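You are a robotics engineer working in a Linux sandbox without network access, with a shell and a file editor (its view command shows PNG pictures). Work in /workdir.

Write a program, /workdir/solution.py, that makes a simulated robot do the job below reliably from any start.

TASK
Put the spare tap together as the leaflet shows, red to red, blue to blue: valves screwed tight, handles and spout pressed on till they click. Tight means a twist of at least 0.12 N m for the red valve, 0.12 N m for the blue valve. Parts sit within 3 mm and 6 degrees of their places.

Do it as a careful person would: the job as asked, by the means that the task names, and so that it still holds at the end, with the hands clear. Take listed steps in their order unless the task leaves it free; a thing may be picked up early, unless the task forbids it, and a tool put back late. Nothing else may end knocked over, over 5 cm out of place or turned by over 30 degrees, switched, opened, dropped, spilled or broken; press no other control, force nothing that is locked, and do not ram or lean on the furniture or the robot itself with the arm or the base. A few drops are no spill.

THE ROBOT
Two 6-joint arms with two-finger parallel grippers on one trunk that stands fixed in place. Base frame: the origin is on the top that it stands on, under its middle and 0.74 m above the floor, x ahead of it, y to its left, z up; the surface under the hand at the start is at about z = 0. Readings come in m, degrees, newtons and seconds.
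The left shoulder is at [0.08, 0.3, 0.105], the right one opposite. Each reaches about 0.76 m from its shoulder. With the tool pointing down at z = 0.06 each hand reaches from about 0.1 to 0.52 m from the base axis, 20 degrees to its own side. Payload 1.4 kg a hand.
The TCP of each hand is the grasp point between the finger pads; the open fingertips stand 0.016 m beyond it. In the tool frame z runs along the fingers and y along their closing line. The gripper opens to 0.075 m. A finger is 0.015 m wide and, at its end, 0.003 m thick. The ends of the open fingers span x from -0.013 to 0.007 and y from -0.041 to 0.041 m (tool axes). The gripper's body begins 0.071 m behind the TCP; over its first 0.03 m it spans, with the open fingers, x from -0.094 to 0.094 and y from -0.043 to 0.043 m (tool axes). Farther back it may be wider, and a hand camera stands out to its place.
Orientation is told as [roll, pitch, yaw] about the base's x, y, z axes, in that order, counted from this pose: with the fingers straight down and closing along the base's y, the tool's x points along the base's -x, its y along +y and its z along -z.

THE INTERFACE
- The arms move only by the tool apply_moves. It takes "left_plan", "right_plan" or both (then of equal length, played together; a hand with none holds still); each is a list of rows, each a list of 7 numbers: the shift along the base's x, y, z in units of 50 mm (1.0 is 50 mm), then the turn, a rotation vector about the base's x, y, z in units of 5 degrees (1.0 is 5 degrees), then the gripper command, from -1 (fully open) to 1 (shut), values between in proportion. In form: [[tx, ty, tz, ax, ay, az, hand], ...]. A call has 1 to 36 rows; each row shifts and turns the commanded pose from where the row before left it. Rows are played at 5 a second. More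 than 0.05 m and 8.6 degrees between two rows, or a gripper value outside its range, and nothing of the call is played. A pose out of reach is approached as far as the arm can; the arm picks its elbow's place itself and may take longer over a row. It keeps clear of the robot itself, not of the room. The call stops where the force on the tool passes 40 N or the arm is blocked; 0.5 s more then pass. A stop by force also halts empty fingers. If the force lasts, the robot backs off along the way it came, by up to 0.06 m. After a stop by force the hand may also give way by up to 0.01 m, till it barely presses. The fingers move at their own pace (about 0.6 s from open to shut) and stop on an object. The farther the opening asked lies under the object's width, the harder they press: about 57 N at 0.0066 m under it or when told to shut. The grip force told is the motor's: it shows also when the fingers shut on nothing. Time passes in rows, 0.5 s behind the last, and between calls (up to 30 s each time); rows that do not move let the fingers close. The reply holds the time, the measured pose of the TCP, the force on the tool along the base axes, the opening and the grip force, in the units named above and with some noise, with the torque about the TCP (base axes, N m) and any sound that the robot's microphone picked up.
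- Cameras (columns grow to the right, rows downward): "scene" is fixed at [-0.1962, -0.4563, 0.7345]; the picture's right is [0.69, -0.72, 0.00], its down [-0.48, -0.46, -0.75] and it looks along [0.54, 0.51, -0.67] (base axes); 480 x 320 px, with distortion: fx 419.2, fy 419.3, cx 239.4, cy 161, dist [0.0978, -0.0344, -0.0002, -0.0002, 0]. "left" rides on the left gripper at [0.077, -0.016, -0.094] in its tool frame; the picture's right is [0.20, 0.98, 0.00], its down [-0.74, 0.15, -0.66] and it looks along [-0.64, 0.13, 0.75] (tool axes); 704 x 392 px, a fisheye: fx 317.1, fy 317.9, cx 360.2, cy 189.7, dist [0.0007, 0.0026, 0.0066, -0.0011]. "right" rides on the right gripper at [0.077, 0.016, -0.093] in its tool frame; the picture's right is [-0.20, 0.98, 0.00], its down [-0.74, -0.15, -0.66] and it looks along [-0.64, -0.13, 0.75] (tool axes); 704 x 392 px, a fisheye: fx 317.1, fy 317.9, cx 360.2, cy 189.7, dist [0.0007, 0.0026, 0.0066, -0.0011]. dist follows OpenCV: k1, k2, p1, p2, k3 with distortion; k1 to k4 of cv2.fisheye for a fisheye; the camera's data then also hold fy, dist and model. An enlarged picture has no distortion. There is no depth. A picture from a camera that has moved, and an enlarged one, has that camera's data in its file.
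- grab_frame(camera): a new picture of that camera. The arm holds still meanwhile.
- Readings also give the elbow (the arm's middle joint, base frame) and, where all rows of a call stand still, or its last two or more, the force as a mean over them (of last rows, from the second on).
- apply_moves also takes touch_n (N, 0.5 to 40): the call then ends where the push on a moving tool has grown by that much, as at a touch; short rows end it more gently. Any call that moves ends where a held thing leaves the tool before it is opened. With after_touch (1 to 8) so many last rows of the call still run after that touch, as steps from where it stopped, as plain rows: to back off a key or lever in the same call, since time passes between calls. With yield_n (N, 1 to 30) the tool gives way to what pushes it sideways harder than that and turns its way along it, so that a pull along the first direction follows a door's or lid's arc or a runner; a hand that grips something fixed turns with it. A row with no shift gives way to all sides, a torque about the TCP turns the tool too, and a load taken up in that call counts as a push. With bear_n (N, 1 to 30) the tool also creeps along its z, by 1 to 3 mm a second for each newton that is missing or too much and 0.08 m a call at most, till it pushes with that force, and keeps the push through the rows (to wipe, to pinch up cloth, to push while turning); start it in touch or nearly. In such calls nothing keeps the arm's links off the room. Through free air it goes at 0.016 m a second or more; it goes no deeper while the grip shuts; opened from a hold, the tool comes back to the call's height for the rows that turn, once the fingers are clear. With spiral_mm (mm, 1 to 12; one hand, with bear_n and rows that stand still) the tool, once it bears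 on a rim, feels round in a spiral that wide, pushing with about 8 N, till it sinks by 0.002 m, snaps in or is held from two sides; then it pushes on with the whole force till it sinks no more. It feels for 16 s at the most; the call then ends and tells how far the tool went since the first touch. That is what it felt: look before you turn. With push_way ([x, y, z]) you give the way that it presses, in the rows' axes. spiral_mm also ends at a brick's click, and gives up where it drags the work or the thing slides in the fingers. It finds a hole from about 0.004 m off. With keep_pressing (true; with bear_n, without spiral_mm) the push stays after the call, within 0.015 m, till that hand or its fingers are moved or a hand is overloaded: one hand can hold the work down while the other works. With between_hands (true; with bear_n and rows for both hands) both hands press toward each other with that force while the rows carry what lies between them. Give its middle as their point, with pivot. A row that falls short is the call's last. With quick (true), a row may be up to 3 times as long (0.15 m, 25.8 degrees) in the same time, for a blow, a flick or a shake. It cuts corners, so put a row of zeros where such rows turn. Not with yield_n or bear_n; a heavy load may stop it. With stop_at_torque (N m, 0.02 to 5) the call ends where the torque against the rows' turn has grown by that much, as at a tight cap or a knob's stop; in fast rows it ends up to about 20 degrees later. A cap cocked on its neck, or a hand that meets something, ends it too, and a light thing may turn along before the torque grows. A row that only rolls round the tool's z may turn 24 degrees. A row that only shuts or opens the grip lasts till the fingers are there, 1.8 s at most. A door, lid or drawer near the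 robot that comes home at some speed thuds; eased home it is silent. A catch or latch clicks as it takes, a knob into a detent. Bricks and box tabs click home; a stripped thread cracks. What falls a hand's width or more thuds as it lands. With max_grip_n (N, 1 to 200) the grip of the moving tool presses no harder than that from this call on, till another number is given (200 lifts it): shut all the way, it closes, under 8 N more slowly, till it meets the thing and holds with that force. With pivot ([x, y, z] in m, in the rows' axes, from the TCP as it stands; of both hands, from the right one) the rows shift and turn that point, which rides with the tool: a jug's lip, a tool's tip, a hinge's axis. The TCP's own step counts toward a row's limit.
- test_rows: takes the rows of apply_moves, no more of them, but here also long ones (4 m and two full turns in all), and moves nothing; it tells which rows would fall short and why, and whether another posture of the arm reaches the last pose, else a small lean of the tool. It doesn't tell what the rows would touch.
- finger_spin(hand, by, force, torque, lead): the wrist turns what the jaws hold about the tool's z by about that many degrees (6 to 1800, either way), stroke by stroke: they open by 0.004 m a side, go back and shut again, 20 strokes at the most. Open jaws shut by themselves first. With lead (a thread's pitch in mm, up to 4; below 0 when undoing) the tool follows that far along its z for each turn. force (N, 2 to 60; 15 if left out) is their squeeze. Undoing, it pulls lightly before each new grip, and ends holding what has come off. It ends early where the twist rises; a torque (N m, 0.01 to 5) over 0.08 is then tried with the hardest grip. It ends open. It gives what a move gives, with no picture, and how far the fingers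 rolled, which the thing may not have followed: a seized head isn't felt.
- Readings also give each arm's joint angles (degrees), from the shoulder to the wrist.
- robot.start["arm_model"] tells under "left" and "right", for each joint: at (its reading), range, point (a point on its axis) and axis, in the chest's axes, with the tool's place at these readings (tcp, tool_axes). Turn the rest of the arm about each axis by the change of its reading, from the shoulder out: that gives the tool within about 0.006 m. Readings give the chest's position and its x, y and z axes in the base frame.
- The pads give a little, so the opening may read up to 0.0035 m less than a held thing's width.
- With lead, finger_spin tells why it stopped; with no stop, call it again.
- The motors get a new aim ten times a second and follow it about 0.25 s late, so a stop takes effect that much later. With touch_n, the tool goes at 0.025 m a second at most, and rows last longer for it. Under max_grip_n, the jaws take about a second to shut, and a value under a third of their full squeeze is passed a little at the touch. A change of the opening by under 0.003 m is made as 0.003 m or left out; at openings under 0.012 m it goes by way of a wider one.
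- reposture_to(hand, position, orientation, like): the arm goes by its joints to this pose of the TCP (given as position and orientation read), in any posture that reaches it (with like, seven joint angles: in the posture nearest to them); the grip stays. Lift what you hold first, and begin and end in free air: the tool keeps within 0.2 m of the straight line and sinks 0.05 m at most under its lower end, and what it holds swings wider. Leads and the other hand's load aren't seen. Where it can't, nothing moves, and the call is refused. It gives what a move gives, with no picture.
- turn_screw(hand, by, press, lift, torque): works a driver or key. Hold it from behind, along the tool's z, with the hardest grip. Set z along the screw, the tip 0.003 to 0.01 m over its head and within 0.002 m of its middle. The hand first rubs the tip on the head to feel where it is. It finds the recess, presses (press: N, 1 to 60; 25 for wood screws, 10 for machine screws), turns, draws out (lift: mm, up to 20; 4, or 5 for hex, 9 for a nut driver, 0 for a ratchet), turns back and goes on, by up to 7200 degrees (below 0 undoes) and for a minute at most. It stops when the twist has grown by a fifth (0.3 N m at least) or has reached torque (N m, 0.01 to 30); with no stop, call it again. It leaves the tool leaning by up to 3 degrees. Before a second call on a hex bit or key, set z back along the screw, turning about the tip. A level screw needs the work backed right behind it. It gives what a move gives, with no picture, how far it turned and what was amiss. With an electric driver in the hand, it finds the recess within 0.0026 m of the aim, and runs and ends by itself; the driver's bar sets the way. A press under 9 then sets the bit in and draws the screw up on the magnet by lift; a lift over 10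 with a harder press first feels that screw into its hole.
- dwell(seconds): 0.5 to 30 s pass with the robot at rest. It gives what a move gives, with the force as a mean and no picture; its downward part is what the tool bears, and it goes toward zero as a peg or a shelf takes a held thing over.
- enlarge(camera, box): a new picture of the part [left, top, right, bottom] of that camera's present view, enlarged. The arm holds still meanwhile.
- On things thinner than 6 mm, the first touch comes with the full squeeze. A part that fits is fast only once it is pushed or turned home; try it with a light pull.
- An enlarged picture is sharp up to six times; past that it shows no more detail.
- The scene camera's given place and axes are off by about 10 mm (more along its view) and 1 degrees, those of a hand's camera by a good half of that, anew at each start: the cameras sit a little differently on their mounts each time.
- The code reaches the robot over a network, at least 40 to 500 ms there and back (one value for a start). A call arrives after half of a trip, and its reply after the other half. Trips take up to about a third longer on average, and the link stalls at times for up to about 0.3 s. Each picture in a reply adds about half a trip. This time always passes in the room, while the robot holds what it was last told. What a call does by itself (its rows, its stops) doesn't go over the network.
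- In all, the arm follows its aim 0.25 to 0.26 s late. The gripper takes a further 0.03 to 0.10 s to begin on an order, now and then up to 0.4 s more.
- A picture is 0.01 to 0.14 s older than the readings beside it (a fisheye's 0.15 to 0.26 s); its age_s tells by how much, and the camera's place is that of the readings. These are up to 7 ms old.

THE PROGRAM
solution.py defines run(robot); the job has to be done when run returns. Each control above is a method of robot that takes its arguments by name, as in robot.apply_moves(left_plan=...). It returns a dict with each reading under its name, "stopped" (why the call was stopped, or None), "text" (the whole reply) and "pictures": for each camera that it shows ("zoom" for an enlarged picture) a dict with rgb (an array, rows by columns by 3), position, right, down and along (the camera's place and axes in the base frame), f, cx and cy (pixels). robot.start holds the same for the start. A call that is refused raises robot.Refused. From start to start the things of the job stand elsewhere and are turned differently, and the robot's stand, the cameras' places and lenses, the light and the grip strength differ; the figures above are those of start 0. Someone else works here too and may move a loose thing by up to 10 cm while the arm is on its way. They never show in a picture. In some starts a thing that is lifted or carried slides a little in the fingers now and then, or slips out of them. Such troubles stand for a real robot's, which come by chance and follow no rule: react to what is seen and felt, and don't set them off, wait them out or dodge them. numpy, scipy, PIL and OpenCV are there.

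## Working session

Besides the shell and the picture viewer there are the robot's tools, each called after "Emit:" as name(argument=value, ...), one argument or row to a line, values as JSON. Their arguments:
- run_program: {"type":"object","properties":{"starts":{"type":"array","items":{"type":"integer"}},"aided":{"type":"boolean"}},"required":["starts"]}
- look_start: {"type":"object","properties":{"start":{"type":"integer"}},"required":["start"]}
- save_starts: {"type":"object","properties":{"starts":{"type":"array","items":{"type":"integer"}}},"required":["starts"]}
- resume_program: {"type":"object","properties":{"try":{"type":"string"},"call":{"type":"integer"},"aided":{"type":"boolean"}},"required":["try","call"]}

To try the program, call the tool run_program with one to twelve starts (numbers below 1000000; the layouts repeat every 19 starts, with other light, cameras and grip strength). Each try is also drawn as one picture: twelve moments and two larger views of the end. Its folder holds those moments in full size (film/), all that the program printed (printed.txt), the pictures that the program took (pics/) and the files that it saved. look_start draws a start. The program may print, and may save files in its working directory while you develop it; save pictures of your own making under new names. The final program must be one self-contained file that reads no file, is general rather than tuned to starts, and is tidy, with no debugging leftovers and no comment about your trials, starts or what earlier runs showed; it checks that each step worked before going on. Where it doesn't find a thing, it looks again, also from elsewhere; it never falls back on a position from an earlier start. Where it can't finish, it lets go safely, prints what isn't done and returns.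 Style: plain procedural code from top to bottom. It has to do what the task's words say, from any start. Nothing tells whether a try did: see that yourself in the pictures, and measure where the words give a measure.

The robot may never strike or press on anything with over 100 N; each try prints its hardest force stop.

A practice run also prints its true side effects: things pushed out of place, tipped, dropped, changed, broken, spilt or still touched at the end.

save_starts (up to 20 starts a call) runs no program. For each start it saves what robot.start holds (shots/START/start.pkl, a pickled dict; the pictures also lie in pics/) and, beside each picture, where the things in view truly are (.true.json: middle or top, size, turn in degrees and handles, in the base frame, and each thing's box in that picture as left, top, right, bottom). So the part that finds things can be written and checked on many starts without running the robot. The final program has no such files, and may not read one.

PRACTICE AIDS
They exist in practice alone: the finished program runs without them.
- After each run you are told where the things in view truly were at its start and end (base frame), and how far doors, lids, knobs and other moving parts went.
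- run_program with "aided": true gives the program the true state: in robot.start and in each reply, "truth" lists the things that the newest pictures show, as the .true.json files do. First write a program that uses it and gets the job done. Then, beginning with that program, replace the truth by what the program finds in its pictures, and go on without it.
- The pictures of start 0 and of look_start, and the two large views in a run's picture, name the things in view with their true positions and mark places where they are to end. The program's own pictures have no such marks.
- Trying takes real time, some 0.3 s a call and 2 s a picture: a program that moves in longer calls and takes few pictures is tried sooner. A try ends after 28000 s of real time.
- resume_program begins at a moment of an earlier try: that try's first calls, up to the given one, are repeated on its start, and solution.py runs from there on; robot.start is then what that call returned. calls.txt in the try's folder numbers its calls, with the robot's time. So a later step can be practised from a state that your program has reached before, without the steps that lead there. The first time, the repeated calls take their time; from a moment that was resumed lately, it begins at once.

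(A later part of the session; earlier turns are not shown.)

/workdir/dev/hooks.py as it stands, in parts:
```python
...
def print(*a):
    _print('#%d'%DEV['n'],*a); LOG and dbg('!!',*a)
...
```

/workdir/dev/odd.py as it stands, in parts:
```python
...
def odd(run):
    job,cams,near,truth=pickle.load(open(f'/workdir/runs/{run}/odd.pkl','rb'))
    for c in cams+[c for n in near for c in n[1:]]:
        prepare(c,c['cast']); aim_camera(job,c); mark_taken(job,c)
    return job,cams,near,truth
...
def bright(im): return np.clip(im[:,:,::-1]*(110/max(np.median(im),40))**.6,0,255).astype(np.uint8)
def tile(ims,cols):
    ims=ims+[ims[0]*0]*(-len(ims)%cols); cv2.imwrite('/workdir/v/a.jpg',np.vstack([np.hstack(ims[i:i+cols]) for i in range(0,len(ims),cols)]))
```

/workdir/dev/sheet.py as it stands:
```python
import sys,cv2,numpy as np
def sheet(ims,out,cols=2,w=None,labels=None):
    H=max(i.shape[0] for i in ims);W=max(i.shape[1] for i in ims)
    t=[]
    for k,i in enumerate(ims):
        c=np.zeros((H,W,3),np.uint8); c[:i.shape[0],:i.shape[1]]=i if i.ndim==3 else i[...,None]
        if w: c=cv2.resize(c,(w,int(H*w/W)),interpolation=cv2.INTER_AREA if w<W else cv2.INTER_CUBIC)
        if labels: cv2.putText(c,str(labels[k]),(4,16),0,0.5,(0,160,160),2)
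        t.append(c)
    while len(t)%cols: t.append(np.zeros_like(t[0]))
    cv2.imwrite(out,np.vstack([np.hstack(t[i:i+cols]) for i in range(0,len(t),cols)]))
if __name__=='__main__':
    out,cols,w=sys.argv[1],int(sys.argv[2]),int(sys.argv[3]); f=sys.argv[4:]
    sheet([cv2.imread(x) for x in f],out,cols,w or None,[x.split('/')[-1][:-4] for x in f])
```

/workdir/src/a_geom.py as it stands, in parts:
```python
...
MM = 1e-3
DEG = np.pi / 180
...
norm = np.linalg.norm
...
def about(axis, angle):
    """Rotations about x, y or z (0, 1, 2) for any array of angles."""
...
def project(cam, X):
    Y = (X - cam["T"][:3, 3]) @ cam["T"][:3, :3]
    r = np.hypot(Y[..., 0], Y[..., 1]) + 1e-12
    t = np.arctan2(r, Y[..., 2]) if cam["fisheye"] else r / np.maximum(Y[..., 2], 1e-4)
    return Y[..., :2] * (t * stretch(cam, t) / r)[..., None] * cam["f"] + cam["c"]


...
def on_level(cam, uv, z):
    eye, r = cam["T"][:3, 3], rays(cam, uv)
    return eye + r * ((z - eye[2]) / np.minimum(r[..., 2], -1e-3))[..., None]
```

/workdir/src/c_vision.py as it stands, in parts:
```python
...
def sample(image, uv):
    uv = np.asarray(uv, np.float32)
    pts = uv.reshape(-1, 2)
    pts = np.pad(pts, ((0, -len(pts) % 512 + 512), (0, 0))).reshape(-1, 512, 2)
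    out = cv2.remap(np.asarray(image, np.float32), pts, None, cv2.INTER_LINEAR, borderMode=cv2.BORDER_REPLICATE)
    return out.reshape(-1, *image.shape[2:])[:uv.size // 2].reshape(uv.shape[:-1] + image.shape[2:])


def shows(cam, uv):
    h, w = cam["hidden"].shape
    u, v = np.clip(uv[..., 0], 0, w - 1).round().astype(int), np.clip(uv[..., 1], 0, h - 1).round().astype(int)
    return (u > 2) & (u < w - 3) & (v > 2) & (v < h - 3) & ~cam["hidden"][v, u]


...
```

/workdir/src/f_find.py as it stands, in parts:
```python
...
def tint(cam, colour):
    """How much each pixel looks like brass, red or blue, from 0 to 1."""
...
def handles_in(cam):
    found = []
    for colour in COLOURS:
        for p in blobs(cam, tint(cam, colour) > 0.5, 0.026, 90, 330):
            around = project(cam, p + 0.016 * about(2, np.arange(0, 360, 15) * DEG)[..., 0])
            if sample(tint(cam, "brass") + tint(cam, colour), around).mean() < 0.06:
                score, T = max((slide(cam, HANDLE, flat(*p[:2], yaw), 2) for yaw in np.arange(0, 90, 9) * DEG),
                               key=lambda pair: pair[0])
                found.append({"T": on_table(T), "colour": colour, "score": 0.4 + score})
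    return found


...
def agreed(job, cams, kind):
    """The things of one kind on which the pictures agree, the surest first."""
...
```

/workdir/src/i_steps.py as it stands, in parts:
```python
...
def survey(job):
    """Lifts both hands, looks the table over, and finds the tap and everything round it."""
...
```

```bash
cd /workdir && sed -n 270,530p src/i_steps.py; cat dev/exp6.py dev/hooks.py dev/build.sh
```

```text
        rise = 0.0
        while rise < 0.008:
            if height > 0.03:
                return
            for step in np.arange(0, 0.0181, 0.003):
                glide(job, arm, raised(leaning_tool, height + step), 0.2, 2)
            height += step
            rise = holder_rise(job, look(job, arm), hole, height)
        height = max(height - rise, 0)
        glide(job, arm, raised(leaning_tool, height), 0.2, 2)
    let_go(job, arm, spout)
    raise Trouble("the spout sticks in its holder")


def let_go(job, arm, pose):
    job["parts"][arm["load"]], arm["load"] = pose, None
    set_opening(job, arm, arm["gap"] + 0.016)
    glide(job, arm, backed(tool_of(arm), 0.035), 0.3, 2)


def put_down(job, arm, pose):
    spigot = 0.023 * (arm["load"] == "spout")
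    travel(job, arm, motor_posture(arm, raised(pose, 0.035) @ inv(arm["held"])))
    if sees_held(job, arm, look(job, arm)):
        settle_at(job, arm, raised(pose, spigot + 0.007) @ inv(arm["held"]), 0.002)
    elif arm["gap"] < 0.003:
        raise Trouble(f"the {arm['load']} has slipped from the fingers")
    press(job, arm, 2, int(height_over(arm, pose) / 0.003) + 7)
    if spigot and height_over(arm, pose) > 0.012:
        press(job, arm, 4, 10, spiral_mm=6)
    dbg("put down", untwist(inv(pose) @ tool_of(arm) @ arm["held"]) * SC)
    let_go(job, arm, pose)


def turn_in_holder(job, arm, pose):
    spout = tool_of(arm) @ arm["held"]
    turned = spout @ flat(0, 0, np.linspace(0, wrap(yaw_of(pose) - yaw_of(spout)), 30))
    follow(job, arm, turned @ inv(arm["held"]), 0.5, 1)
    let_go(job, arm, turned[-1])


# ---------------------------------------------------------------- putting a part on the tap

def tap_in(job, cam):
    """The tap as this picture shows it or, where too little of it shows, as the earlier ones did."""
    tap = sight_tap(job, cam)
    return job["tap"] if tap is None else tap


def line_up(job, arm, place, height):
    """Brings the held part to a height over its place on the tap, and gives that place as the hand's camera sees it."""
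    for _ in range(6):
        cam = look(job, arm)
        seen = tap_in(job, cam) @ place
        measure_held(job, arm, cam)
        miss = untwist(inv(raised(seen, height)) @ tool_of(arm) @ arm["held"])
        dbg("miss", miss * SC)
        if norm(miss[:2]) < 0.0009 and abs(miss[2]) < 0.002 and norm(miss[3:]) < 2 * DEG:
            return seen
        if norm(miss[:2]) > 0.003 and miss[2] < 0.004:
            settle_at(job, arm, raised(seen, height + 0.006) @ inv(arm["held"]), 0.002)
        settle_at(job, arm, raised(seen, height) @ inv(arm["held"]))
    if norm(miss[:2]) > 0.002 or norm(miss[3:]) > 4 * DEG:
        raise Trouble(f"the {arm['load']} can't be lined up with its place")
    return seen


def height_over(arm, place):
    dbg("   at", untwist(inv(place) @ tool_of(arm) @ arm["held"]) * SC)
    return (inv(place) @ tool_of(arm) @ arm["held"])[2, 3]


def clicks(job, arm):
    """Pushes straight down harder and harder till the held part is heard to click home, then eases off."""
    pushed, heard = 0, False
    while not heard and pushed < 40 and arm["force"][2] < 27:
        reply = bear_down(job, arm, 3)
        dbg("   push", pushed + 3, arm["force"], reply[arm["hand"] + "_torque"])
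        pushed = 0 if reply["stopped"] else pushed + 3
        heard = any(sound in line for line in reply["text"].splitlines() if "heard" in line for sound in ("snap", "click"))
        if reply["stopped"]:
            break
    bear_down(job, arm, -pushed)
    dbg("   eased", arm["force"])
    return heard


def sinks(job, arm, seen):
    """Lets the held part down onto its place, feeling for the way in if need be, and tells whether it has gone in."""
    rim = KINDS[kind_of(arm["load"])]["mouths"][-1] - 0.005
    press(job, arm, 4, 16)
    if height_over(arm, seen) > rim:
        press(job, arm, 8, 10, spiral_mm=4)
    if arm["gap"] < 0.003:
        raise Trouble(f"the {arm['load']} has slipped from the fingers")
    return height_over(arm, seen) < rim


def finish_seating(job, arm, place):
    name = arm["load"]
    if kind_of(name) in ("handle", "spout"):
        cam = look(job, arm)
        seen = tap_in(job, cam) @ place
        measure_held(job, arm, cam)
        T = tool_of(arm) @ arm["held"]
        dbg("   sunk", untwist(inv(seen) @ T) * SC)
        glide(job, arm, T @ flat(0, 0, -yaw_of(inv(seen) @ T)) @ inv(arm["held"]), 0.3, 2)
        if clicks(job, arm):
            job["clicked"].add(name)
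    job["on_tap"].add(name)
    let_go(job, arm, raised(job["tap"] @ place, THREAD * (kind_of(name) == "valve")))


def put_on(job, arm):
    name = arm["load"]
    kind = kind_of(name)
    for _ in range(3):
        seats = seat(job["tap"], name) @ KINDS[kind]["seat_turns"]
        pose = handiest(arm, seats, seat_ease(arm, kind, as_held(arm), seats, obstacles(job, arm["hand"], name))[:, 0])
        place = inv(job["tap"]) @ pose
        travel(job, arm, motor_posture(arm, raised(pose, KINDS[kind]["way_in"] + 0.004) @ inv(arm["held"])))
        for mouth in KINDS[kind]["mouths"]:
            seen = line_up(job, arm, place, mouth + 0.0035)
        mark(job, "lined_" + name.replace(" ", "_"), hand=arm["hand"], seen=seen, place=place)
        if sinks(job, arm, seen):
            return finish_seating(job, arm, place)
        lift(job, arm, KINDS[kind]["way_in"] + 0.004 - height_over(arm, seen))
    raise Trouble(f"the {name} doesn't go onto its place")


def off_its_seat(job, cam, name):
    """How far a part on the tap is from its seat: shift and turn in the seat's axes."""
    tap, seats = tap_in(job, cam), seat(job["tap"], name) @ KINDS[kind_of(name)]["seat_turns"]
    place = tap @ inv(job["tap"]) @ min(seats, key=lambda T: abs(yaw_of(inv(T) @ job["parts"][name])))
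    for height in (0, 0.008):
        T = measure(job, cam, name, raised(place, height), raised(place, height), (2, 2, 4, 2, 2, 12), 12)
        if T is not None:
            dbg("seat", name, untwist(inv(place) @ T) * SC)
            job["parts"][name] = job["tap"] @ inv(tap) @ T
            return untwist(inv(place) @ T)
    job["on_tap"].discard(name)
    raise Trouble(f"the {name} isn't on the tap")


TIGHT = 0.35


def screw_tight(job, name):
    """Turns a valve down stroke by stroke with a light grip, then with a hard one till the wrist bears the twist."""
    plan = plan_strokes(job, name)
    dbg({k: v for k, v in plan.items() if k != "tool"}, plan["tool"][:3, 2])
    arm = make_way(job, plan["hand"])
    tap, left, twist_borne = job["tap"], THREAD, 0.0

    def tool(turn, height):
        return seat(tap, name) @ flat(0, 0, -np.asarray(turn), height) @ plan["tool"]

    def turned():
        return wrap(-yaw_of(inv(seat(tap, name)) @ tool_of(arm) @ inv(plan["tool"])) - 1.0) + 1.0

    def roll(to, sink, pace, **options):
        return follow(job, arm, tool(np.linspace(turned(), to, 40), np.linspace(left, left - sink, 40)), pace, **options)

    set_opening(job, arm, 0.05)
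    travel(job, arm, motor_posture(arm, tool(0, left) @ frame(plan["way"])))
    for _ in range(2):
        cam = look(job, arm)
        tap = tap_in(job, cam)
        settle_at(job, arm, tool(0, left), 0.001)
    for _ in range(int(1.7 * THREAD / PITCH * 2 * np.pi / plan["span"])):
        set_opening(job, arm, 0.0, max_grip_n=18)
        if not 0.018 < arm["gap"] < 0.03:
            break
        reply = roll(plan["span"], 0.001, 1.0, stop_at_torque=0.12)
        left = max(left - PITCH * turned() / (2 * np.pi), 0)
        dbg("stroke", arm["gap"], round(turned() / DEG), round(left / MM, 1), arm["force"])
        if reply["stopped"]:
            set_opening(job, arm, 0.0, max_grip_n=200)
            while twist_borne < TIGHT and turned() < plan["span"] + SPARE_TURN - 5 * DEG:
                twist_borne = roll(turned() + 3 * DEG, 0, 0.5, rest=2)[arm["hand"] + "_torque"][2]
                dbg("twist", twist_borne, arm["gap"], round(turned() / DEG), arm["force"])
        set_opening(job, arm, 0.04)
        roll(0, 0, 1.0)
        if twist_borne >= TIGHT:
            break
        settle_at(job, arm, tool(0, left), 0.0015)
    set_opening(job, arm, 0.05)
    glide(job, arm, tool(0, THREAD) @ frame(plan["way"]), 0.3, 2)
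    off = off_its_seat(job, look(job, arm), name)
    job["parts"][name] = seat(job["tap"], name)
    if twist_borne < TIGHT or off[2] > 0.0025:
        raise Trouble(f"the {name} isn't tight yet")


def sits_right(job, name):
    kind = kind_of(name)
    cam = hover(job, (job["parts"][name] @ MIDDLES[kind])[:3, 3], 0.28 if kind == "spout" else 0.18)
    off = off_its_seat(job, cam, name)
    down = abs(off[2]) < 0.003 if kind == "shroud" else name in job["clicked"] and abs(off[2]) < 0.007
    return down and np.abs(off[:2]).max() < 0.005 and np.abs(off[3:]).max() < 4.5 * DEG


# ---------------------------------------------------------------- the job

def free_hands(job):
    """After trouble: puts down what a hand still holds, and opens the fingers."""
    for arm in job["arms"].values():
        if arm["load"] is not None and arm["gap"] < 0.003:
            name, arm["load"] = arm["load"], None
            job["parts"][name] = shifted(job["parts"][name], (tool_of(arm) - job["parts"][name])[:3, 3] * [1, 1, 0])
        if arm["load"] is not None:
            spots = free_spots(job, arm["load"])
            put_down(job, arm, handiest(arm, spots, pick_ease(arm, as_held(arm), spots, obstacles(job, arm["hand"], arm["load"]))[:, 0]))


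def bring(job, name):
    """Brings a part onto the tap, by way of other spots if it has to."""
    for _ in range(3):
        locate(job, name)
        plan = plan_transfer(job, name)
        dbg(name, {k: v for k, v in plan.items() if np.ndim(v) == 0}, plan["tool"][2, :3], plan["end"][:3, 3])
        arm = grip(job, name, plan)
        if name == "spout" and not plan["to_seat"]:
            turn_in_holder(job, arm, plan["end"])
            continue
        if name == "spout" and job["parts"][name][2, 3] < 0.05:
            draw_out(job, arm)
        lift(job, arm, KINDS[kind_of(name)]["way_in"] if job["parts"][name][2, 3] > 0.05 else LIFT * (name != "spout"))
        if plan["to_seat"]:
            return put_on(job, arm)
        put_down(job, arm, plan["end"])
    raise Trouble(f"no spot suits the {name}")


def fit_part(job, name):
    """Tries till a part is on the tap as it should be, and tells whether it is."""
    for _ in range(8):
        try:
            free_hands(job)
            if name not in job["on_tap"]:
                bring(job, name)
            mark(job, "on_" + name.replace(" ", "_"))
            if kind_of(name) == "valve":
                screw_tight(job, name)
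                return True
            if sits_right(job, name):
                return True
            job["on_tap"].discard(name)
            job["clicked"].discard(name)
            print(f"{name}: it doesn't sit right yet")
        except Trouble as trouble:
            print(f"{name}: {trouble}")
    return False


ORDER = [f"{colour} {kind}" for kind in ("valve", "shroud", "handle") for colour in COLOURS] + ["spout"]


def run(robot):
    if 'BLOB' in globals():
        job,x=restore(robot,BLOB)
    else:
        job=new_job(robot); survey(job); job['done']=[]
        dbg({k:(T[:3,3]*1e3).round() for k,T in job['parts'].items()})
    for name in ORDER:
        if name not in job['done']:
            mark(job,name.replace(' ','_'))
            if not fit_part(job,name): print('NOT DONE',name); break
            job['done'].append(name)
    for h in HANDS: make_way(job,h)
    print('DONE',job['done'])
# ---- development hooks
import pickle,time,os
np.set_printoptions(precision=2,suppress=True,linewidth=200)
SC=np.array([1e3]*3+[1/DEG]*3); DEV={'n':0,'k':0,'cams':[],'t':0,'states':{}}
_call=call
def call(job,control,**a):
    DEV['job']=job
    r=_call(job,control,**a); DEV['n']+=1; DEV['t']=r.get('time',DEV['t']); DEV['last']=r
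    if r.get('truth'): DEV['truth']=r['truth']
    if control not in('grab_frame','enlarge'):
        txt=' '.join(l for l in r['text'].split('\n') if not l.startswith(('left_','right_','chest','time','left joints allow','right joints allow'))).replace('; the commanded pose is now the measured one','')
        if txt.strip() or 'bear_n' in a:
            h=a.get('hand') or ('left' if 'left_plan' in a else 'right')
            dbg('   #%d %s %s F %s gap %s | %s'%(DEV['n'],h,{k:v for k,v in a.items() if not k.endswith('_plan') and k!='push_way'},r.get(h+'_wrist_force'),r.get(h+'_finger_gap'),txt[:400]))
    return r
LOG=open('log.txt','w') if __name__!='solution' else None
_print=print
def dbg(*a):
    _print(*a,file=LOG,flush=True) if LOG else _print(*a)
def print(*a):
    _print('#%d'%DEV['n'],*a); LOG and dbg('!!',*a)
np.set_printoptions(legacy='1.25')
def model_name(m):
    return next((n for n in('TAP','VALVE','SHROUD','HANDLE','SPOUT','HOLDER') if globals()[n] is m),'other').lower()
def show(cam,model,T,quality,T0,axes):
    im=cam['rgb'][:,:,::-1].copy(); n=model_name(model)
    im=np.clip(im*(110/max(np.median(im),40))**.6,0,255).astype(np.uint8)
    X,D=edges_in(cam,model,T,4)
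    for u in project(cam,apply(T,X)): cv2.circle(im,(int(round(u[0])),int(round(u[1]))),0,(0,255,0),-1)
    DEV['k']+=1; cv2.imwrite('d%03d_%03d_%s.jpg'%(DEV['k'],DEV['n'],n),im,[cv2.IMWRITE_JPEG_QUALITY,93])
    dbg('   d%03d fit %s q=%.2f n=%d moved'%(DEV['k'],n,quality if np.ndim(quality)==0 else -1,len(X)),(untwist(inv(axes)@T@inv(T0)@axes)*SC).round(1))
    DEV['cams'].append(dict(name=n,k=DEV['k'],T=T,T0=T0,axes=axes,q=quality,cam={k:cam[k] for k in('rgb','f','c','fisheye','dist','hand','q','slack','gap','T','tool','cast','screen') if k in cam}))
def mark(job,tag,**extra):
    """saves the state so that resume_program can go on from here"""
    dbg('== mark',tag,'call',DEV['n'],'t',DEV['t'])
    pickle.dump(({k:v for k,v in job.items() if k!='robot'},extra,DEV['n']),open('state_%s.pkl'%tag,'wb'))
def restore(robot,blob):
    import base64,zlib
    job,extra,n=pickle.loads(zlib.decompress(base64.b64decode(blob))); job['robot']=robot; DEV['n']=n; note_readings(job,robot.start); DEV['job']=job
    return job,extra
def dev_save():
    job=DEV['job']; pickle.dump(({k:v for k,v in job.items() if k!='robot'},DEV['cams'][-150:]),open('dev.pkl','wb'))
_run=run
def run(robot):
    try: _run(robot)
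    finally: dev_save()
#!/bin/bash
# build.sh exp.py [state.pkl]
cd /workdir; cat src/*.py $1 dev/hooks.py > solution.py
if [ -n "$2" ]; then python3 -c "
import base64,zlib,sys
print('BLOB=',repr(base64.b64encode(zlib.compress(open('$2','rb').read())).decode()))" >> solution.py; fi
python3 -c "import solution"
```

```bash
cd /workdir && for d in runs/024_* runs/025_*; do echo "== $d: $(cut -c1-70 $d/printed.txt | grep -v DONE | tr '\n' ';')"; done; cat dev/odd.py dev/env.py dev/t38.py; sed -n 1,81p dev/util.py | cut -c1-170
```

```text
== runs/024_start0: #165 blue valve: the blue valve isn't in the hand as it should be;
== runs/024_start1: #23 red valve: the red valve isn't where it was;#45 red valve: the tap can't be made out;#75 red valve: the tap can't be made out;#225 blue valve: the blue valve isn't where it was;#346 red shroud: the left arm was stopped on its way: stopped in row 4;#478 blue handle: the blue handle isn't in the hand as it should be;
== runs/024_start2: #38 red valve: the left arm was stopped on its way: stopped in row 5 (;#169 blue valve: the blue valve isn't in the hand as it should be;#322 blue shroud: the left arm was stopped on its way: stopped in row ;#426 blue handle: the blue handle isn't where it was;#450 blue handle: the left arm was stopped on its way: stopped in row ;
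== runs/024_start4: #42 red valve: the red valve isn't in the hand as it should be;
== runs/024_start5: #133 blue valve: the right arm was stopped on its way: stopped in row ;
== runs/024_start6: #21 red valve: no clear way for the left arm;#26 red valve: no clear way for the left arm;#31 red valve: no clear way for the left arm;#36 red valve: no clear way for the left arm;#41 red valve: no clear way for the left arm;#46 red valve: no clear way for the left arm;#51 red valve: no clear way for the left arm;#56 red valve: no clear way for the left arm;
== runs/025_start10: #357 red handle: the fingers missed the red handle;#378 red handle: the left arm was stopped on its way: stopped in row 1;#408 red handle: the red handle is nowhere to be seen;#443 red handle: the red handle is nowhere to be seen;#479 red handle: the red handle is nowhere to be seen;#515 red handle: the red handle is nowhere to be seen;#551 red handle: the red handle is nowhere to be seen;#587 red handle: the red handle is nowhere to be seen;
== runs/025_start11: #31 red valve: the red valve has slipped from the fingers;#163 blue valve: the right arm was stopped on its way: stopped in row ;
== runs/025_start6: #34 red valve: the fingers missed the red valve;#42 red valve: the left arm didn't get where it should;#192 blue valve: the right arm was stopped on its way: stopped in row ;#204 blue valve: the blue valve isn't where it was;#483 blue handle: the blue handle has slipped from the fingers;#588 spout: it doesn't sit right yet;
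== runs/025_start7: #240 red shroud: the red shroud isn't where it was;#351 red handle: the left arm was stopped on its way: stopped in row 3;
== runs/025_start8: 
== runs/025_start9: #223 red shroud: the left hand met something;
exec(open('dev/env.py').read())
def odd(run):
    job,cams,near,truth=pickle.load(open(f'/workdir/runs/{run}/odd.pkl','rb'))
    for c in cams+[c for n in near for c in n[1:]]:
        prepare(c,c['cast']); aim_camera(job,c); mark_taken(job,c)
    return job,cams,near,truth
RUNS=sorted(d.split('/')[-2] for d in glob.glob('/workdir/runs/*/odd.pkl'))
def bright(im): return np.clip(im[:,:,::-1]*(110/max(np.median(im),40))**.6,0,255).astype(np.uint8)
def tile(ims,cols):
    ims=ims+[ims[0]*0]*(-len(ims)%cols); cv2.imwrite('/workdir/v/a.jpg',np.vstack([np.hstack(ims[i:i+cols]) for i in range(0,len(ims),cols)]))
import glob
for f in sorted(glob.glob('/workdir/src/*.py'))+['/workdir/dev/util.py']: exec(compile(open(f).read(),f,'exec'))
exec(open('dev/odd.py').read())
ims=[]
for r in RUNS:
    job,cams,near,truth=odd(r)
    for i,(t,c,z) in enumerate(near):
        if i and near[i-1][0] is t: continue
        ims.append(cv2.putText(cv2.resize(bright(z['rgb']),(230,230),interpolation=cv2.INTER_AREA),f"{r[-2:]}.{i} z{t['centre'][2]*1e3:.0f}",(4,16),0,.55,(0,255,255),1))
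tile(ims,6)
import pickle,glob,sys,time,json
sys.path.insert(0,'/workdir/dev')
from sheet import sheet
np.set_printoptions(precision=2,suppress=True,linewidth=200,legacy="1.25")
def show(*a): pass
dbg=print
SC=np.array([1e3]*3+[1/DEG]*3)
def draw(cam,items,scale=1,gain=1,mask=False):
    im=cam['rgb'][:,:,::-1].astype(float)*gain
    if mask: im[cam['hidden']]=im[cam['hidden']]*.6+[60,0,0]
    im=cv2.resize(np.clip(im,0,255).astype(np.uint8),None,fx=scale,fy=scale,interpolation=cv2.INTER_CUBIC)
    for model,T in items:
        X,D=edges_in(cam,model,T,3)
        for u in (project(cam,apply(T,X))+.5)*scale-.5: cv2.circle(im,(int(round(u[0])),int(round(u[1]))),0 if scale<3 else 1,(0,255,0),-1)
    return im
def read_tool(r,h): return frame(r[h+'_position'],Rotation.from_euler('xyz',r[h+'_orientation'],degrees=True).as_matrix()@DOWN)
def views(path):
    out=[]; hist={h:[] for h in HANDS}
    for n,k,r in pickle.load(open(path+'/log.pkl','rb')):
        if 'left_position' in r:
            R=r
            for h in HANDS: hist[h].append(inverse(h,read_tool(r,h)))
        if n in('grab_frame','enlarge') and k['camera']!='scene':
            h=k['camera']; c=prepare(camera_of(list(r['pictures'].values())[0])); c.update(hand=h,tool=read_tool(R,h),gap=R[h+'_finger_gap'],hist=list(hist[h]),truth=r.ge
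    return out
def refine(data,fn,G,spread,sigmas=(3,2,1.5,1,1,1),px=3):
    G=dict(G); G0=dict(G); keys=list(spread); groups=[]
    for d in data:
        if not any(d['g'] is g for g in groups): groups.append(d['g'])
    N=len(keys)+6*len(groups)
    for sigma in sigmas:
      for it in range(2):
        H=np.zeros((N,N)); b=np.zeros(N); q=[]
        for d in data:
            c=d['c']; T=d['g']['T']; o=len(keys)+6*[g is d['g'] for g in groups].index(True)
            eye=apply(inv(T),c['T'][:3,3]); step=px*d.get('k',1)*norm(eye)/c['f'][0]; m=fn(G)
            X,D=outline(m,eye,step); ok=shows(c,project(c,apply(T,X)))&in_sight(m,X,eye)
            uv,n=with_normals(c,T,X[ok],D[ok]); e,w=nearest_edges(c,uv,n,sigma*d.get('k',1)); q.append(w.mean())
            J=np.zeros((len(uv),N))
            for i,k in enumerate(keys):
                X2,_=outline(fn({**G,k:G[k]+1e-4}),eye,step)
                if len(X2)==len(X): J[:,i]=((project(c,apply(T,X2[ok]))-uv)*n).sum(1)/1e-4
            J[:,o:o+6]=(((project(c,apply(T@NUDGES,X[ok]))-uv)*n).sum(-1)/1e-5).T
            w=w*d.get('w',1)/(sigma*d.get('k',1))**2; H+=J.T@(J*w[:,None]); b+=J.T@(w*e)
        P=1/np.r_[[spread[k] for k in keys],np.concatenate([g['spread'] for g in groups])]**2
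        x0=np.r_[[G[k]-G0[k] for k in keys],np.concatenate([untwist(inv(g['T0'])@g['T']) for g in groups])]
        x=np.linalg.solve(H+np.diag(P),b-P*x0)
        for i,k in enumerate(keys): G[k]+=x[i]
        for j,g in enumerate(groups): g['T']=g['T']@twist(x[len(keys)+6*j:][:6])
    sd=np.sqrt(np.diag(np.linalg.inv(H+np.diag(P))))
    print('quality',np.round(np.mean(q),2),'dict('+', '.join(f'{k}={G[k]:.2f}' for k in G)+')'); print('unsure',{k:round(float(sd[i]),2) for i,k in enumerate(keys) if sd[
    return G
SURVEYS={int(d.split('start')[1]):d for d in sorted(glob.glob('/workdir/runs/008_*')+glob.glob('/workdir/runs/009_*')+glob.glob('/workdir/runs/010_*'))}
def truths(path):
    out=[]
    for n,k,r in pickle.load(open(path+'/log.pkl','rb')):
        for t in r.get('truth') or []:
            if not any(o['name']==t['name'] and norm(np.subtract(o['centre'],t['centre']))<.01 for o in out): out.append(t)
    return out
def offline(path,n=8):
    L=pickle.load(open(path+'/log.pkl','rb')); st=L[0][2]
    job={'arms':{h:dict(hand=h,errors=USUAL_ERRORS.copy(),sightings=[],mount=inv(read_tool(st,h))@camera_of(st['pictures'][h])['T']) for h in HANDS}}
    cams=views(path)[:n]
    for c in cams:
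        c['q']=c['hist'][-1]; c['slack']=np.clip((c['hist'][-1]-c['hist'][-2])/(.3*DEG),-1,1)
    for h in HANDS:
        a=job['arms'][h]; a['mount']=camera_mount(h,[{**c,'T':a['mount']} for c in cams if c['hand']==h])
    for c in cams: aim_camera(job,c)
    return job,cams
def survey(s):
    job,cams,tr=pickle.load(open(f'/workdir/v/survey{s}.pkl','rb'))
    for c in cams: aim_camera(job,prepare(c))
    return job,cams,tr
def crop(im,uv,r,size):
    M=np.array([[size/2/r,0,size/2-uv[0]*size/2/r],[0,size/2/r,size/2-uv[1]*size/2/r]])
    return cv2.warpAffine(im,M,(size,size),flags=cv2.INTER_CUBIC)
def fits_of(run):
    job,fits=pickle.load(open(f'/workdir/runs/{run}/dev.pkl','rb'))
    for f in fits:
        c=f['cam']; prepare(c,c['cast']); c['hidden']=c['blind']|hand_mask(c,c['tool'],c['gap']); f['run']=run
    return job,fits
```

```bash
cd /workdir && cat dev/exp10.py; nproc; free -g | head -2; ls runs | tail -20
```

```text
def slim(cam): return {k:cam[k] for k in('rgb','f','c','fisheye','dist','hand','q','slack','gap','T','tool','cast') if k in cam}
def toss(job,name,tilt,rng,on_board=False):
    kind=kind_of(name); locate(job,name); plans=[]
    for z in (.05,.07,.1,.14):
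        spots=free_spots(job,'red shroud'); spots=spots[rng.choice(len(spots),40)]
        if on_board: spots=job['tap']@flat(rng.choice([-.035,.035],40),rng.uniform(-.05,.05,40),rng.uniform(0,6.3,40),.03)
        spots=raised(spots,z+.04*(kind=='spout'))@frame(R=about(0 if kind=='spout' else 1,tilt*DEG)@about(2,-45*DEG*(kind=='handle')))@inv(MIDDLES[kind])
        for hand,arm in job['arms'].items():
            blocks=obstacles(job,hand,name)
            plans.append(best_transfer(arm,KINDS[kind]['grasps'],job['parts'][name]@KINDS[kind]['pick_turns'],spots,blocks,lambda g:ease(arm,(spots[:,None]@g['tool'])[...,None,:,:],g['opening'],blocks)))
        plan=max(plans,key=lambda p:p['score'])
        if plan['score']>-.5: break
    dbg('toss',name,tilt,z,plan['score'])
    if plan['score']<-3: return
    arm=grip(job,name,plan)
    if name=='spout': draw_out(job,arm)
    lift(job,arm,LIFT)
    travel(job,arm,motor_posture(arm,plan['end']@plan['tool']))
    arm['load']=None; job['parts'][name]=flat(*(plan['end']@MIDDLES[kind])[:2,3]) if name!='spout' else plan['end']; set_opening(job,arm,OPEN)
    glide(job,arm,raised(backed(tool_of(arm),.03),.03))
def run(robot):
    job=new_job(robot); survey(job); rng=np.random.default_rng(int(abs(job['tap'][1,3])*1e5))
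    tilts=[(95,150),(150,60),(60,150),(150,95)][rng.integers(4)]+[(65,150),(150,80),(110,55)][rng.integers(3)]
    for k,(name,tilt) in enumerate(zip(['red shroud','blue shroud','red handle','blue handle','red valve','spout'],tilts+(20,rng.choice([-60,60])))):
        try: toss(job,name,tilt,rng,on_board=k==4 or (k<4 and rng.random()<.25))
        except Trouble as e:
            print(name,e)
            for arm in job['arms'].values():
                if arm['load']: arm['load']=None; set_opening(job,arm,OPEN)
    cams=[]; truth={}
    for hand,posture in product(HANDS,SURVEY):
        arm=make_way(job,hand); arm['opening']=OPEN; travel(job,arm,mirrored(hand,posture)); cams.append(slim(look(job,arm)))
        for t in DEV['truth']: truth[t['name'],tuple(np.round(t['centre'],2))]=t
    near=[]
    for t in truth.values():
        if t['name'] in('valve shroud','red cross handle','blue cross handle','red valve','swan spout'):
            first=()
            for _ in range(2):
                try:
                    cam=hover(job,np.array(t['centre']),.28 if 'spout' in t['name'] else .2,first); first=[cam['T'][:3,3]]
                    zoom=look_closer(job,cam,[box((0,0,0),[70 if 'spout' in t['name'] else 22]*3)],frame(t['centre']))
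                    near.append((t,slim(cam),slim(zoom)))
                except Trouble as e: print(e)
    pickle.dump(({k:v for k,v in job.items() if k!='robot'},cams,near,list(truth.values())),open('odd.pkl','wb'))
2
               total        used        free      shared  buff/cache   available
Mem:               3           0           3           0           0           3
023_start1
023_start4
023_start5
023_start7
024_start0
024_start1
024_start2
024_start4
024_start5
024_start6
025_start10
025_start11
025_start6
025_start7
025_start8
025_start9
026_start12
026_start15
026_start16
026_start18
```

```bash
cd /workdir && sed -i "s/txt=' '.join(l for l in r\['text'\].split('\\\\n') if not l.startswith((/txt=' '.join(l for l in r['text'].split('\\\\n') if 'stops so far' not in l and not l.startswith((/" dev/hooks.py && grep -n "stops so far" dev/hooks.py | cut -c1-120; cat runs/026_start16/printed.txt; grep -n "toss\|!!" runs/026_start16/log.txt | head -20; grep -m3 "stops so far" runs/026_start18/log.txt | cut -c1-500
```

```text
11:        txt=' '.join(l for l in r['text'].split('\n') if 'stops so far' not in l and not l.startswith(('left_','right
#90 blue handle the blue handle is nowhere to be seen
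#155 spout the left arm was stopped on its way: stopped in row 9 (left hand): the held thing left the tool; the commanded pose is now the measured one
5:toss red shroud 60 0.05 1.9183673469387754
15:toss blue shroud 150 0.14 -6.8
19:toss red handle 65 0.05 1.9183673469387754
27:!! blue handle the blue handle is nowhere to be seen
31:toss red valve 20 0.05 1.8052645528711209
43:toss spout -60 0.05 1.8718663060052942
57:!! spout the left arm was stopped on its way: stopped in row 9 (left hand): the held thing left the tool; the commanded pose is now the measured one
   #63 left {} F [1.1, -0.7, 0.0] gap 0.0269 | the left forearm leant on something, up to 12 N stops so far: 1 stopped in row 24 (left hand): the arm was blocked (forearm on something outside)
   #64 left {} F [-0.2, -0.3, 0.0] gap 0.075 | stops so far: 1
   #65 left {} F [-1.0, 0.2, 0.2] gap 0.075 | stops so far: 1
```

```bash
cd /workdir && sed -n 19,31p runs/026_start16/log.txt | cut -c1-200; cat > dev/t39.py <<'E'
exec(open('dev/odd.py').read())
job,cams,near,truth=odd('026_start16')
for t in truth: print(t['name'],np.round(t['centre'],3))
print({k:(T[:3,3]*1e3).round() for k,T in job['parts'].items()}, {k:(T[:3,3]*1e3).round() for k,T in job['things'].items()})
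for c in cams: print(c['hand'],[(f['colour'],(f['T'][:2,3]*1e3).round(),round(f['score'],2)) for f in handles_in(c)])
print([(f['colour'],(f['T'][:2,3]*1e3).round(),round(f['score'],2)) for f in agreed(job,cams,'handle')])
ims=[]
for c in cams[:4]:
    im=bright(c['rgb']); im[tint(c,'blue')>.5]=(255,0,255); ims.append(im)
tile(ims,2)
E
python3 dev/t39.py
```

```text
toss red handle 65 0.05 1.9183673469387754
   d015 fit handle q=0.53 n=197 moved [-1.2 -1.4 -1.6  0.5 -1.4  1.6]
   d016 fit handle q=0.47 n=641 moved [-0.1 -0.4  0.2 -0.2 -0.3 -0.1]
   d017 fit handle q=0.53 n=225 moved [-0.1 -0.  -0.5  0.1 -0.1  0.4]
   d018 fit handle q=0.53 n=682 moved [ 0.4  0.4  1.2 -0.3  0.4 -0.2]
gap 0.0266 0.026 [-0.8  0.   4.2]
   d019 fit handle q=0.57 n=170 moved [ 2.3  0.2 -2.3 -0.3  4.7 -1.1]
   d020 fit handle q=0.58 n=557 moved [-0.8  0.1  1.1  0.8 -0.4  0.5]
!! blue handle the blue handle is nowhere to be seen
   d021 fit tap q=0.71 n=375 moved [ 1.4 -2.7  2.1 -0.7  0.3 -0.2]
   d022 fit valve q=0.70 n=210 moved [ 1.1 -1.3 -1.3 -2.3 -2.1 30.4]
   d023 fit valve q=0.72 n=700 moved [-2.3  1.1 -0.4 -0.2 -0.  -0.6]
toss red valve 20 0.05 1.8052645528711209
valve shroud [0.26 0.43 0.01]
valve shroud [0.37 0.42 0.01]
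red valve [0.18 0.12 0.01]
red cross handle [0.16 0.18 0.01]
blue valve [ 0.44 -0.11  0.01]
blue cross handle [0.24 0.34 0.01]
swan spout [ 0.39 -0.03  0.03]
filter spout [0.39 0.6  0.09]
hose connector [0.32 0.63 0.04]
spout holder [0.36 0.63 0.01]
flow knob [0.23 0.63 0.01]
filter housing [0.33 0.73 0.05]
filter housing [0.23 0.73 0.05]
valve holder [ 0.34 -0.17  0.01]
filter housing [0.42 0.73 0.05]
tap leaflet [0.6  0.12 0.13]
{'spout': array([ 353., -100.,   28.]), 'red valve': array([256., 132.,   0.]), 'blue valve': array([460., -70.,  15.]), 'red handle': array([255., 178.,   0.]), 'red shroud': array([319., 481.,   0.]), 'blue shroud': array([256., 437.,  -0.])} {'leaflet': array([507., 133.,   0.]), 'holder': array([ 344., -171.,    0.]), 'kit': array([349., 636.,   0.])}
left []
left []
left [('red', array([162., 183.]), 0.86)]
left []
left [('red', array([160., 182.]), 0.85)]
right []
right [('red', array([161., 184.]), 0.78)]
right [('red', array([161., 185.]), 0.83), ('blue', array([300.,  55.]), 0.43)]
right [('red', array([159., 182.]), 0.84)]
right []
[('red', array([160., 183.]), 1.18)]
```

View /workdir/v/a.jpg

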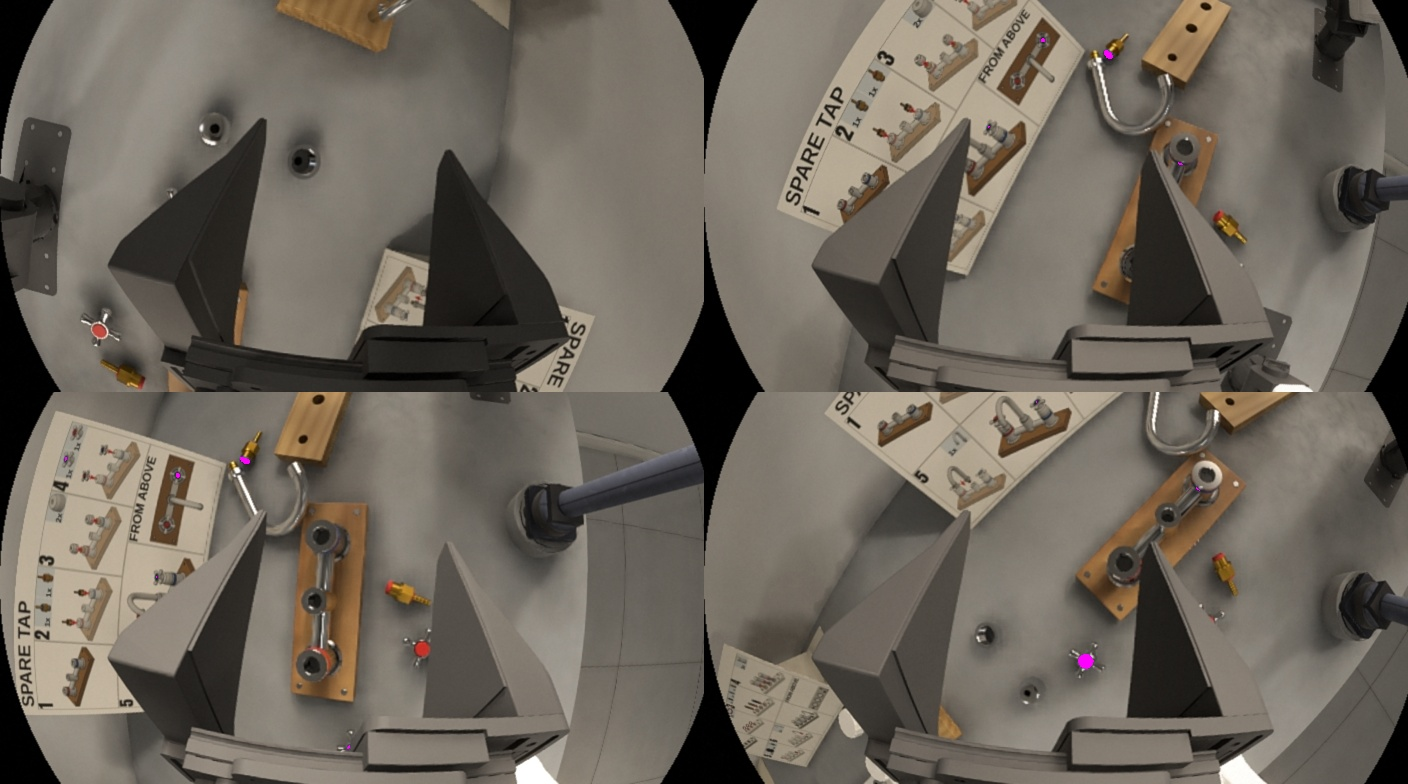

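```bash
cd /workdir && cat > dev/t39.py <<'E'
exec(open('dev/odd.py').read())
def report(job,cams,tr,tag):
  out=[]
  for t in tr:
    if 'cross' in t['name'] and t['centre'][2]>.012:
      col=t['name'].split()[0]; p=np.array([*t['centre'][:2],.026])
      for c in cams:
        uv=project(c,p)
        if not shows(c,uv): continue
        n,lab,stats,mid=cv2.connectedComponentsWithStats(((tint(c,col)>.5)&~c['hidden']).astype(np.uint8))
        if n<2: continue
        k=1+norm(mid[1:]-uv,axis=1).argmin()
        if norm(mid[k]-uv)>20: continue
        X=on_level(c,mid[k],.026); area=stats[k,4]*(norm(X-c['T'][:3,3])/c['f'][0]/MM)**2
        around=project(c,X+.016*about(2,np.arange(0,360,15)*DEG)[...,0])
        out.append(f"{col[0]}{area:.0f}/{sample(tint(c,'brass')+tint(c,col),around).mean():.2f}")
  print(tag,' '.join(out))
job,cams,near,truth=odd('026_start16'); report(job,cams,truth,'odd16')
for s in range(19):
    job,cams,tr=survey(s); report(job,cams,tr,s)
E
python3 dev/t39.py
```

```text
odd16 r222/0.01 r234/0.00 r242/0.03 r273/0.01 r261/0.03 b338/0.00
0 r252/-0.01 r262/0.00 r222/-0.01 b291/0.00 b290/0.00
1 r96/-0.00 r201/0.02 r207/0.00 r253/-0.00 r217/0.02 r189/-0.00 b186/0.00 b282/0.00 b303/0.00
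2 r156/0.02 r240/-0.00 b339/0.00
3 r117/-0.01 r221/0.02 r178/-0.00 r245/-0.01 r185/0.00 r251/-0.01 r221/0.00 b305/0.00 b288/0.00 b311/0.00 b328/0.00 b309/0.00 b297/0.00 b290/0.00
4 r224/-0.01 b321/0.00 b308/0.00
5 r257/-0.01 r236/0.00 r244/0.01 b272/0.00 b260/0.00 b227/0.00 b258/0.00 b264/0.00
6 r322/-0.00 r258/0.00 r284/-0.00 r306/0.01 b338/0.00 b294/0.00 b292/0.00 b282/0.00 b305/0.00 b303/0.17 b283/0.00
7 r167/0.00 b203/0.00 b282/0.00 b242/0.00 b249/0.00 b252/0.00
8 r254/-0.01 r208/0.01 r233/0.00 r286/-0.01 r236/0.01 r205/-0.00 b290/0.00 b284/0.00 b314/0.00 b299/0.00 b240/0.00 b309/0.00 b207/0.00 b305/0.00
9 r242/0.01 r173/0.01 r212/0.00 r241/0.01 b293/0.00 b246/0.00 b250/0.00 b233/0.00 b274/0.00 b276/0.00
10 r275/-0.01 b304/0.00 b307/0.00
11 r255/0.00 r190/0.03 r166/0.02 r226/0.01 r235/0.01 b265/0.00 b283/0.00 b313/0.00 b309/0.00
12 r207/0.00 r229/-0.00 b272/0.00 b252/0.00
13 r183/0.01 r280/0.01 r231/0.02 r198/0.01 r255/0.02 r265/0.01 b301/0.00 b271/0.00 b274/0.00 b304/0.00 b321/0.00
14 r237/0.00 r189/0.01 r214/0.01 b253/0.00 b352/0.00
15 b331/0.00 b236/0.00 b323/0.00 b355/0.00 b347/0.00 b244/0.00 r144/0.06 r292/-0.01
16 r260/-0.00 r208/0.02 r194/0.02 r252/-0.00 r267/0.01 b329/0.00
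17 r291/0.00 r233/0.03 r241/0.01 r262/0.01 r255/0.01 b340/0.00
18 r253/0.00 r187/0.01 r175/0.01 r229/0.00 r184/0.01 r234/0.00 b320/0.00 b237/0.00 b308/0.00 b269/0.00 b295/0.00 b243/0.00 b242/0.00 b235/0.00
```

```bash
cd /workdir && sed -i 's/0.026, 90, 330)/0.026, 90, 480)/' src/f_find.py && grep -n "leant\|toss\|!!\|meet\|its end" runs/026_start18/log.txt | cut -c1-220; grep -n "^6[123]\|^8[567]" runs/026_start18/calls.txt | cut -c1-200; ls runs/026_start18 | grep -v "^d[0-9]"; grep -l "leant" runs/*/log.txt; grep -h "leant" runs/02[45]*/log.txt | cut -c1-200
```

```text
5:toss red shroud 60 0.05 1.9183673469387754
13:   #39 left {} F [1.8, -1.1, 0.0] gap 0.075 | left hand out of reach, approached as far as the arm can: row 4 (row 4: joint 4 at its end (1 is at the shoulder); short by 0.013 m and 0.0 degrees)
16:toss blue shroud 150 0.14 -6.8
20:toss red handle 110 0.1 1.236957181156464
28:   #63 left {} F [1.1, -0.7, 0.0] gap 0.0269 | the left forearm leant on something, up to 12 N stops so far: 1 stopped in row 24 (left hand): the arm was blocked (forearm on something outside)
29:!! red handle the left arm was stopped on its way: stopped in row 24 (left hand): the arm was blocked (forearm on something outside); the commanded pose is now the measured one
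34:toss blue handle 55 0.05 1.9183673469387754
52:   #84 right {} F [0.1, 0.9, -1.3] gap 0.0263 | right hand out of reach, approached as far as the arm can: row 17 (row 17: the arm would meet the robot's body; short by 0.004 m and 6.0 degrees) stops so far: 1
54:   #86 right {} F [0.6, -0.3, -1.2] gap 0.075 | the right forearm leant on something, up to 14 N stops so far: 1
55:   #87 right {} F [-0.3, 0.3, -0.4] gap 0.075 | the right forearm leant on something, up to 13 N stops so far: 1
58:toss red valve 20 0.07 0.7529888819908975
86:toss spout 60 0.05 1.9222222222222223
61:61 125.6 s grab_frame
62:62 126.1 s enlarge
63:63 132.6 s apply_moves
85:85 178.6 s apply_moves
86:86 180.1 s apply_moves
87:87 184.5 s apply_moves
calls.txt
dev.pkl
film
film.png
log.txt
odd.pkl
pics
printed.txt
solution.py
runs/024_start1/log.txt
runs/026_start18/log.txt
   #217 right {} F [2.3, -2.4, 2.7] gap 0.0437 | the right forearm leant on something, up to 16 N
   #218 right {} F [2.5, -1.0, 2.9] gap 0.0437 | the right forearm leant on something, up to 20 N
   #221 right {} F [0.1, 1.3, 1.3] gap 0.0436 | the right forearm leant on something, up to 16 N
```

```bash
cd /workdir && cat > solution.py <<'E'
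import pickle
def run(robot):
    print({k:v for k,v in robot.start.items() if k.endswith(('position','orientation','angles','elbow'))})
    robot.grab_frame(camera='scene'); robot.grab_frame(camera='left'); robot.grab_frame(camera='right')
E
```

```text
(no output)
```

Emit:
resume_program(
  try="026_start18",
  call=63,
  aided=true,
)

```text
start 18: the program ran to its end; ended at 134 s after 3 calls; force stops 0; side effects: mixer handle hot is still touched; picture: runs/027_start18/film.png
truly, at the start (base frame, m): valve shroud middle [0.212, 0.147, 0.014], turned 160.0 degrees; valve shroud middle [0.459, 0.337, 0.014], turned -51.0 degrees; red valve middle [0.474, -0.215, 0.013], turned -9.0 degrees; red cross handle middle [0.395, 0.083, 0.014], turned 74.0 degrees; blue cross handle middle [0.11, 0.011, 0.014], turned 101.0 degrees; swan spout middle [0.223, -0.197, 0.089], turned -95.0 degrees; valve holder middle [0.274, -0.271, 0.014], turned -91.0 degrees; filter spout middle [0.387, 0.448, 0.085], turned -30.0 degrees; spout holder middle [0.36, 0.48, 0.013], turned -90.0 degrees; hose connector middle [0.32, 0.48, 0.036], turned -90.0 degrees; flow knob middle [0.23, 0.48, 0.011], turned -90.0 degrees; filter housing middle [0.425, 0.585, 0.051], turned -90.0 degrees; filter housing middle [0.33, 0.585, 0.051], turned -90.0 degrees; filter housing middle [0.235, 0.585, 0.051], turned -90.0 degrees; tap leaflet middle [0.609, -0.039, 0.133], turned -90.0 degrees
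truly, at the end (base frame, m): valve shroud middle [0.325, 0.201, 0.02], turned 152.0 degrees; valve shroud middle [0.459, 0.337, 0.014], turned -51.0 degrees; red valve middle [0.474, -0.215, 0.013], turned -9.0 degrees; red cross handle middle [0.162, 0.119, 0.094], turned 137.0 degrees; blue valve middle [0.446, -0.429, 0.011], turned -157.0 degrees; blue cross handle middle [0.11, 0.011, 0.014], turned 101.0 degrees; swan spout middle [0.223, -0.197, 0.089], turned -95.0 degrees; valve holder middle [0.274, -0.271, 0.014], turned -91.0 degrees; hose connector middle [0.32, 0.48, 0.036], turned -90.0 degrees; filter spout middle [0.387, 0.448, 0.085], turned -30.0 degrees; spout holder middle [0.36, 0.48, 0.013], turned -90.0 degrees
{'left_position': [0.1673, 0.1299, 0.095], 'left_orientation': [-15.9, 75.5, 40.8], 'left_joint angles': [7.6, 25.6, 0.0, 135.9, 78.2, 28.6, 23.1], 'left_elbow': [0.1931, 0.2822, 0.343], 'right_position': [0.2438, -0.4024, 0.3005], 'right_orientation': [27.2, 30.5, -154.4], 'right_joint angles': [-59.4, -38.0, 0.0, 103.9, 81.4, 65.8, 109.8], 'right_elbow': [-0.0131, -0.177, 0.3129], 'chest position': [-0.0, 0.0001, 0.105]}
```

Emit:
resume_program(
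  try="026_start18",
  call=85,
  aided=true,
)

```text
start 18: the program ran to its end; ended at 180 s after 3 calls; force stops 0; side effects: none; picture: runs/028_start18/film.png
truly, at the start (base frame, m): valve shroud middle [0.212, 0.147, 0.014], turned 160.0 degrees; valve shroud middle [0.459, 0.337, 0.014], turned -51.0 degrees; red valve middle [0.474, -0.215, 0.013], turned -9.0 degrees; red cross handle middle [0.395, 0.083, 0.014], turned 74.0 degrees; blue cross handle middle [0.11, 0.011, 0.014], turned 101.0 degrees; swan spout middle [0.223, -0.197, 0.089], turned -95.0 degrees; valve holder middle [0.274, -0.271, 0.014], turned -91.0 degrees; filter spout middle [0.387, 0.448, 0.085], turned -30.0 degrees; spout holder middle [0.36, 0.48, 0.013], turned -90.0 degrees; hose connector middle [0.32, 0.48, 0.036], turned -90.0 degrees; flow knob middle [0.23, 0.48, 0.011], turned -90.0 degrees; filter housing middle [0.425, 0.585, 0.051], turned -90.0 degrees; filter housing middle [0.33, 0.585, 0.051], turned -90.0 degrees; filter housing middle [0.235, 0.585, 0.051], turned -90.0 degrees; tap leaflet middle [0.609, -0.039, 0.133], turned -90.0 degrees
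truly, at the end (base frame, m): valve shroud middle [0.325, 0.201, 0.02], turned 152.0 degrees; valve shroud middle [0.459, 0.337, 0.014], turned -51.0 degrees; red valve middle [0.474, -0.215, 0.013], turned -9.0 degrees; red cross handle middle [0.038, 0.076, 0.014], turned 26.0 degrees; blue valve middle [0.446, -0.429, 0.011], turned -157.0 degrees; blue cross handle middle [0.189, -0.304, 0.014], turned -140.0 degrees; swan spout middle [0.223, -0.197, 0.089], turned -95.0 degrees; valve holder middle [0.274, -0.271, 0.014], turned -91.0 degrees; filter spout middle [0.387, 0.448, 0.085], turned -30.0 degrees; hose connector middle [0.32, 0.48, 0.036], turned -90.0 degrees; flow knob middle [0.23, 0.48, 0.011], turned -90.0 degrees; filter housing middle [0.235, 0.585, 0.051], turned -90.0 degrees; filter housing middle [0.33, 0.585, 0.051], turned -90.0 degrees; spout holder middle [0.36, 0.48, 0.013], turned -90.0 degrees; filter housing middle [0.425, 0.585, 0.051], turned -90.0 degrees
{'left_position': [0.2449, 0.3967, 0.3038], 'left_orientation': [-26.6, 31.0, 154.1], 'left_joint angles': [-58.2, -38.1, 0.0, 103.1, 82.2, 65.7, 110.7], 'left_elbow': [-0.015, 0.1781, 0.3129], 'right_position': [0.1617, -0.1852, 0.0666], 'right_orientation': [-7.0, 44.0, 142.5], 'right_joint angles': [98.1, 0.7, 0.0, 139.5, 69.4, 124.7, -37.8], 'right_elbow': [0.0569, -0.2769, 0.3691], 'chest position': [-0.0, 0.0001, 0.105]}
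```

```bash
cd /workdir && ls runs/027_start18/pics runs/028_start18/pics | tail -20; python3 - <<'E'
import cv2,glob,numpy as np
a=[cv2.resize(cv2.imread(sorted(glob.glob(f'/workdir/runs/{r}_start18/pics/*scene.png'))[-1]),None,fx=1.6,fy=1.6,interpolation=cv2.INTER_CUBIC) for r in('027','028')]
cv2.imwrite('/workdir/v/a.jpg',np.hstack(a))
E
```

```text
runs/027_start18/pics:
080_scene.json
080_scene.png
081_left.json
081_left.png
082_right.json
082_right.png

runs/028_start18/pics:
109_scene.json
109_scene.png
110_left.json
110_left.png
111_right.json
111_right.png
```

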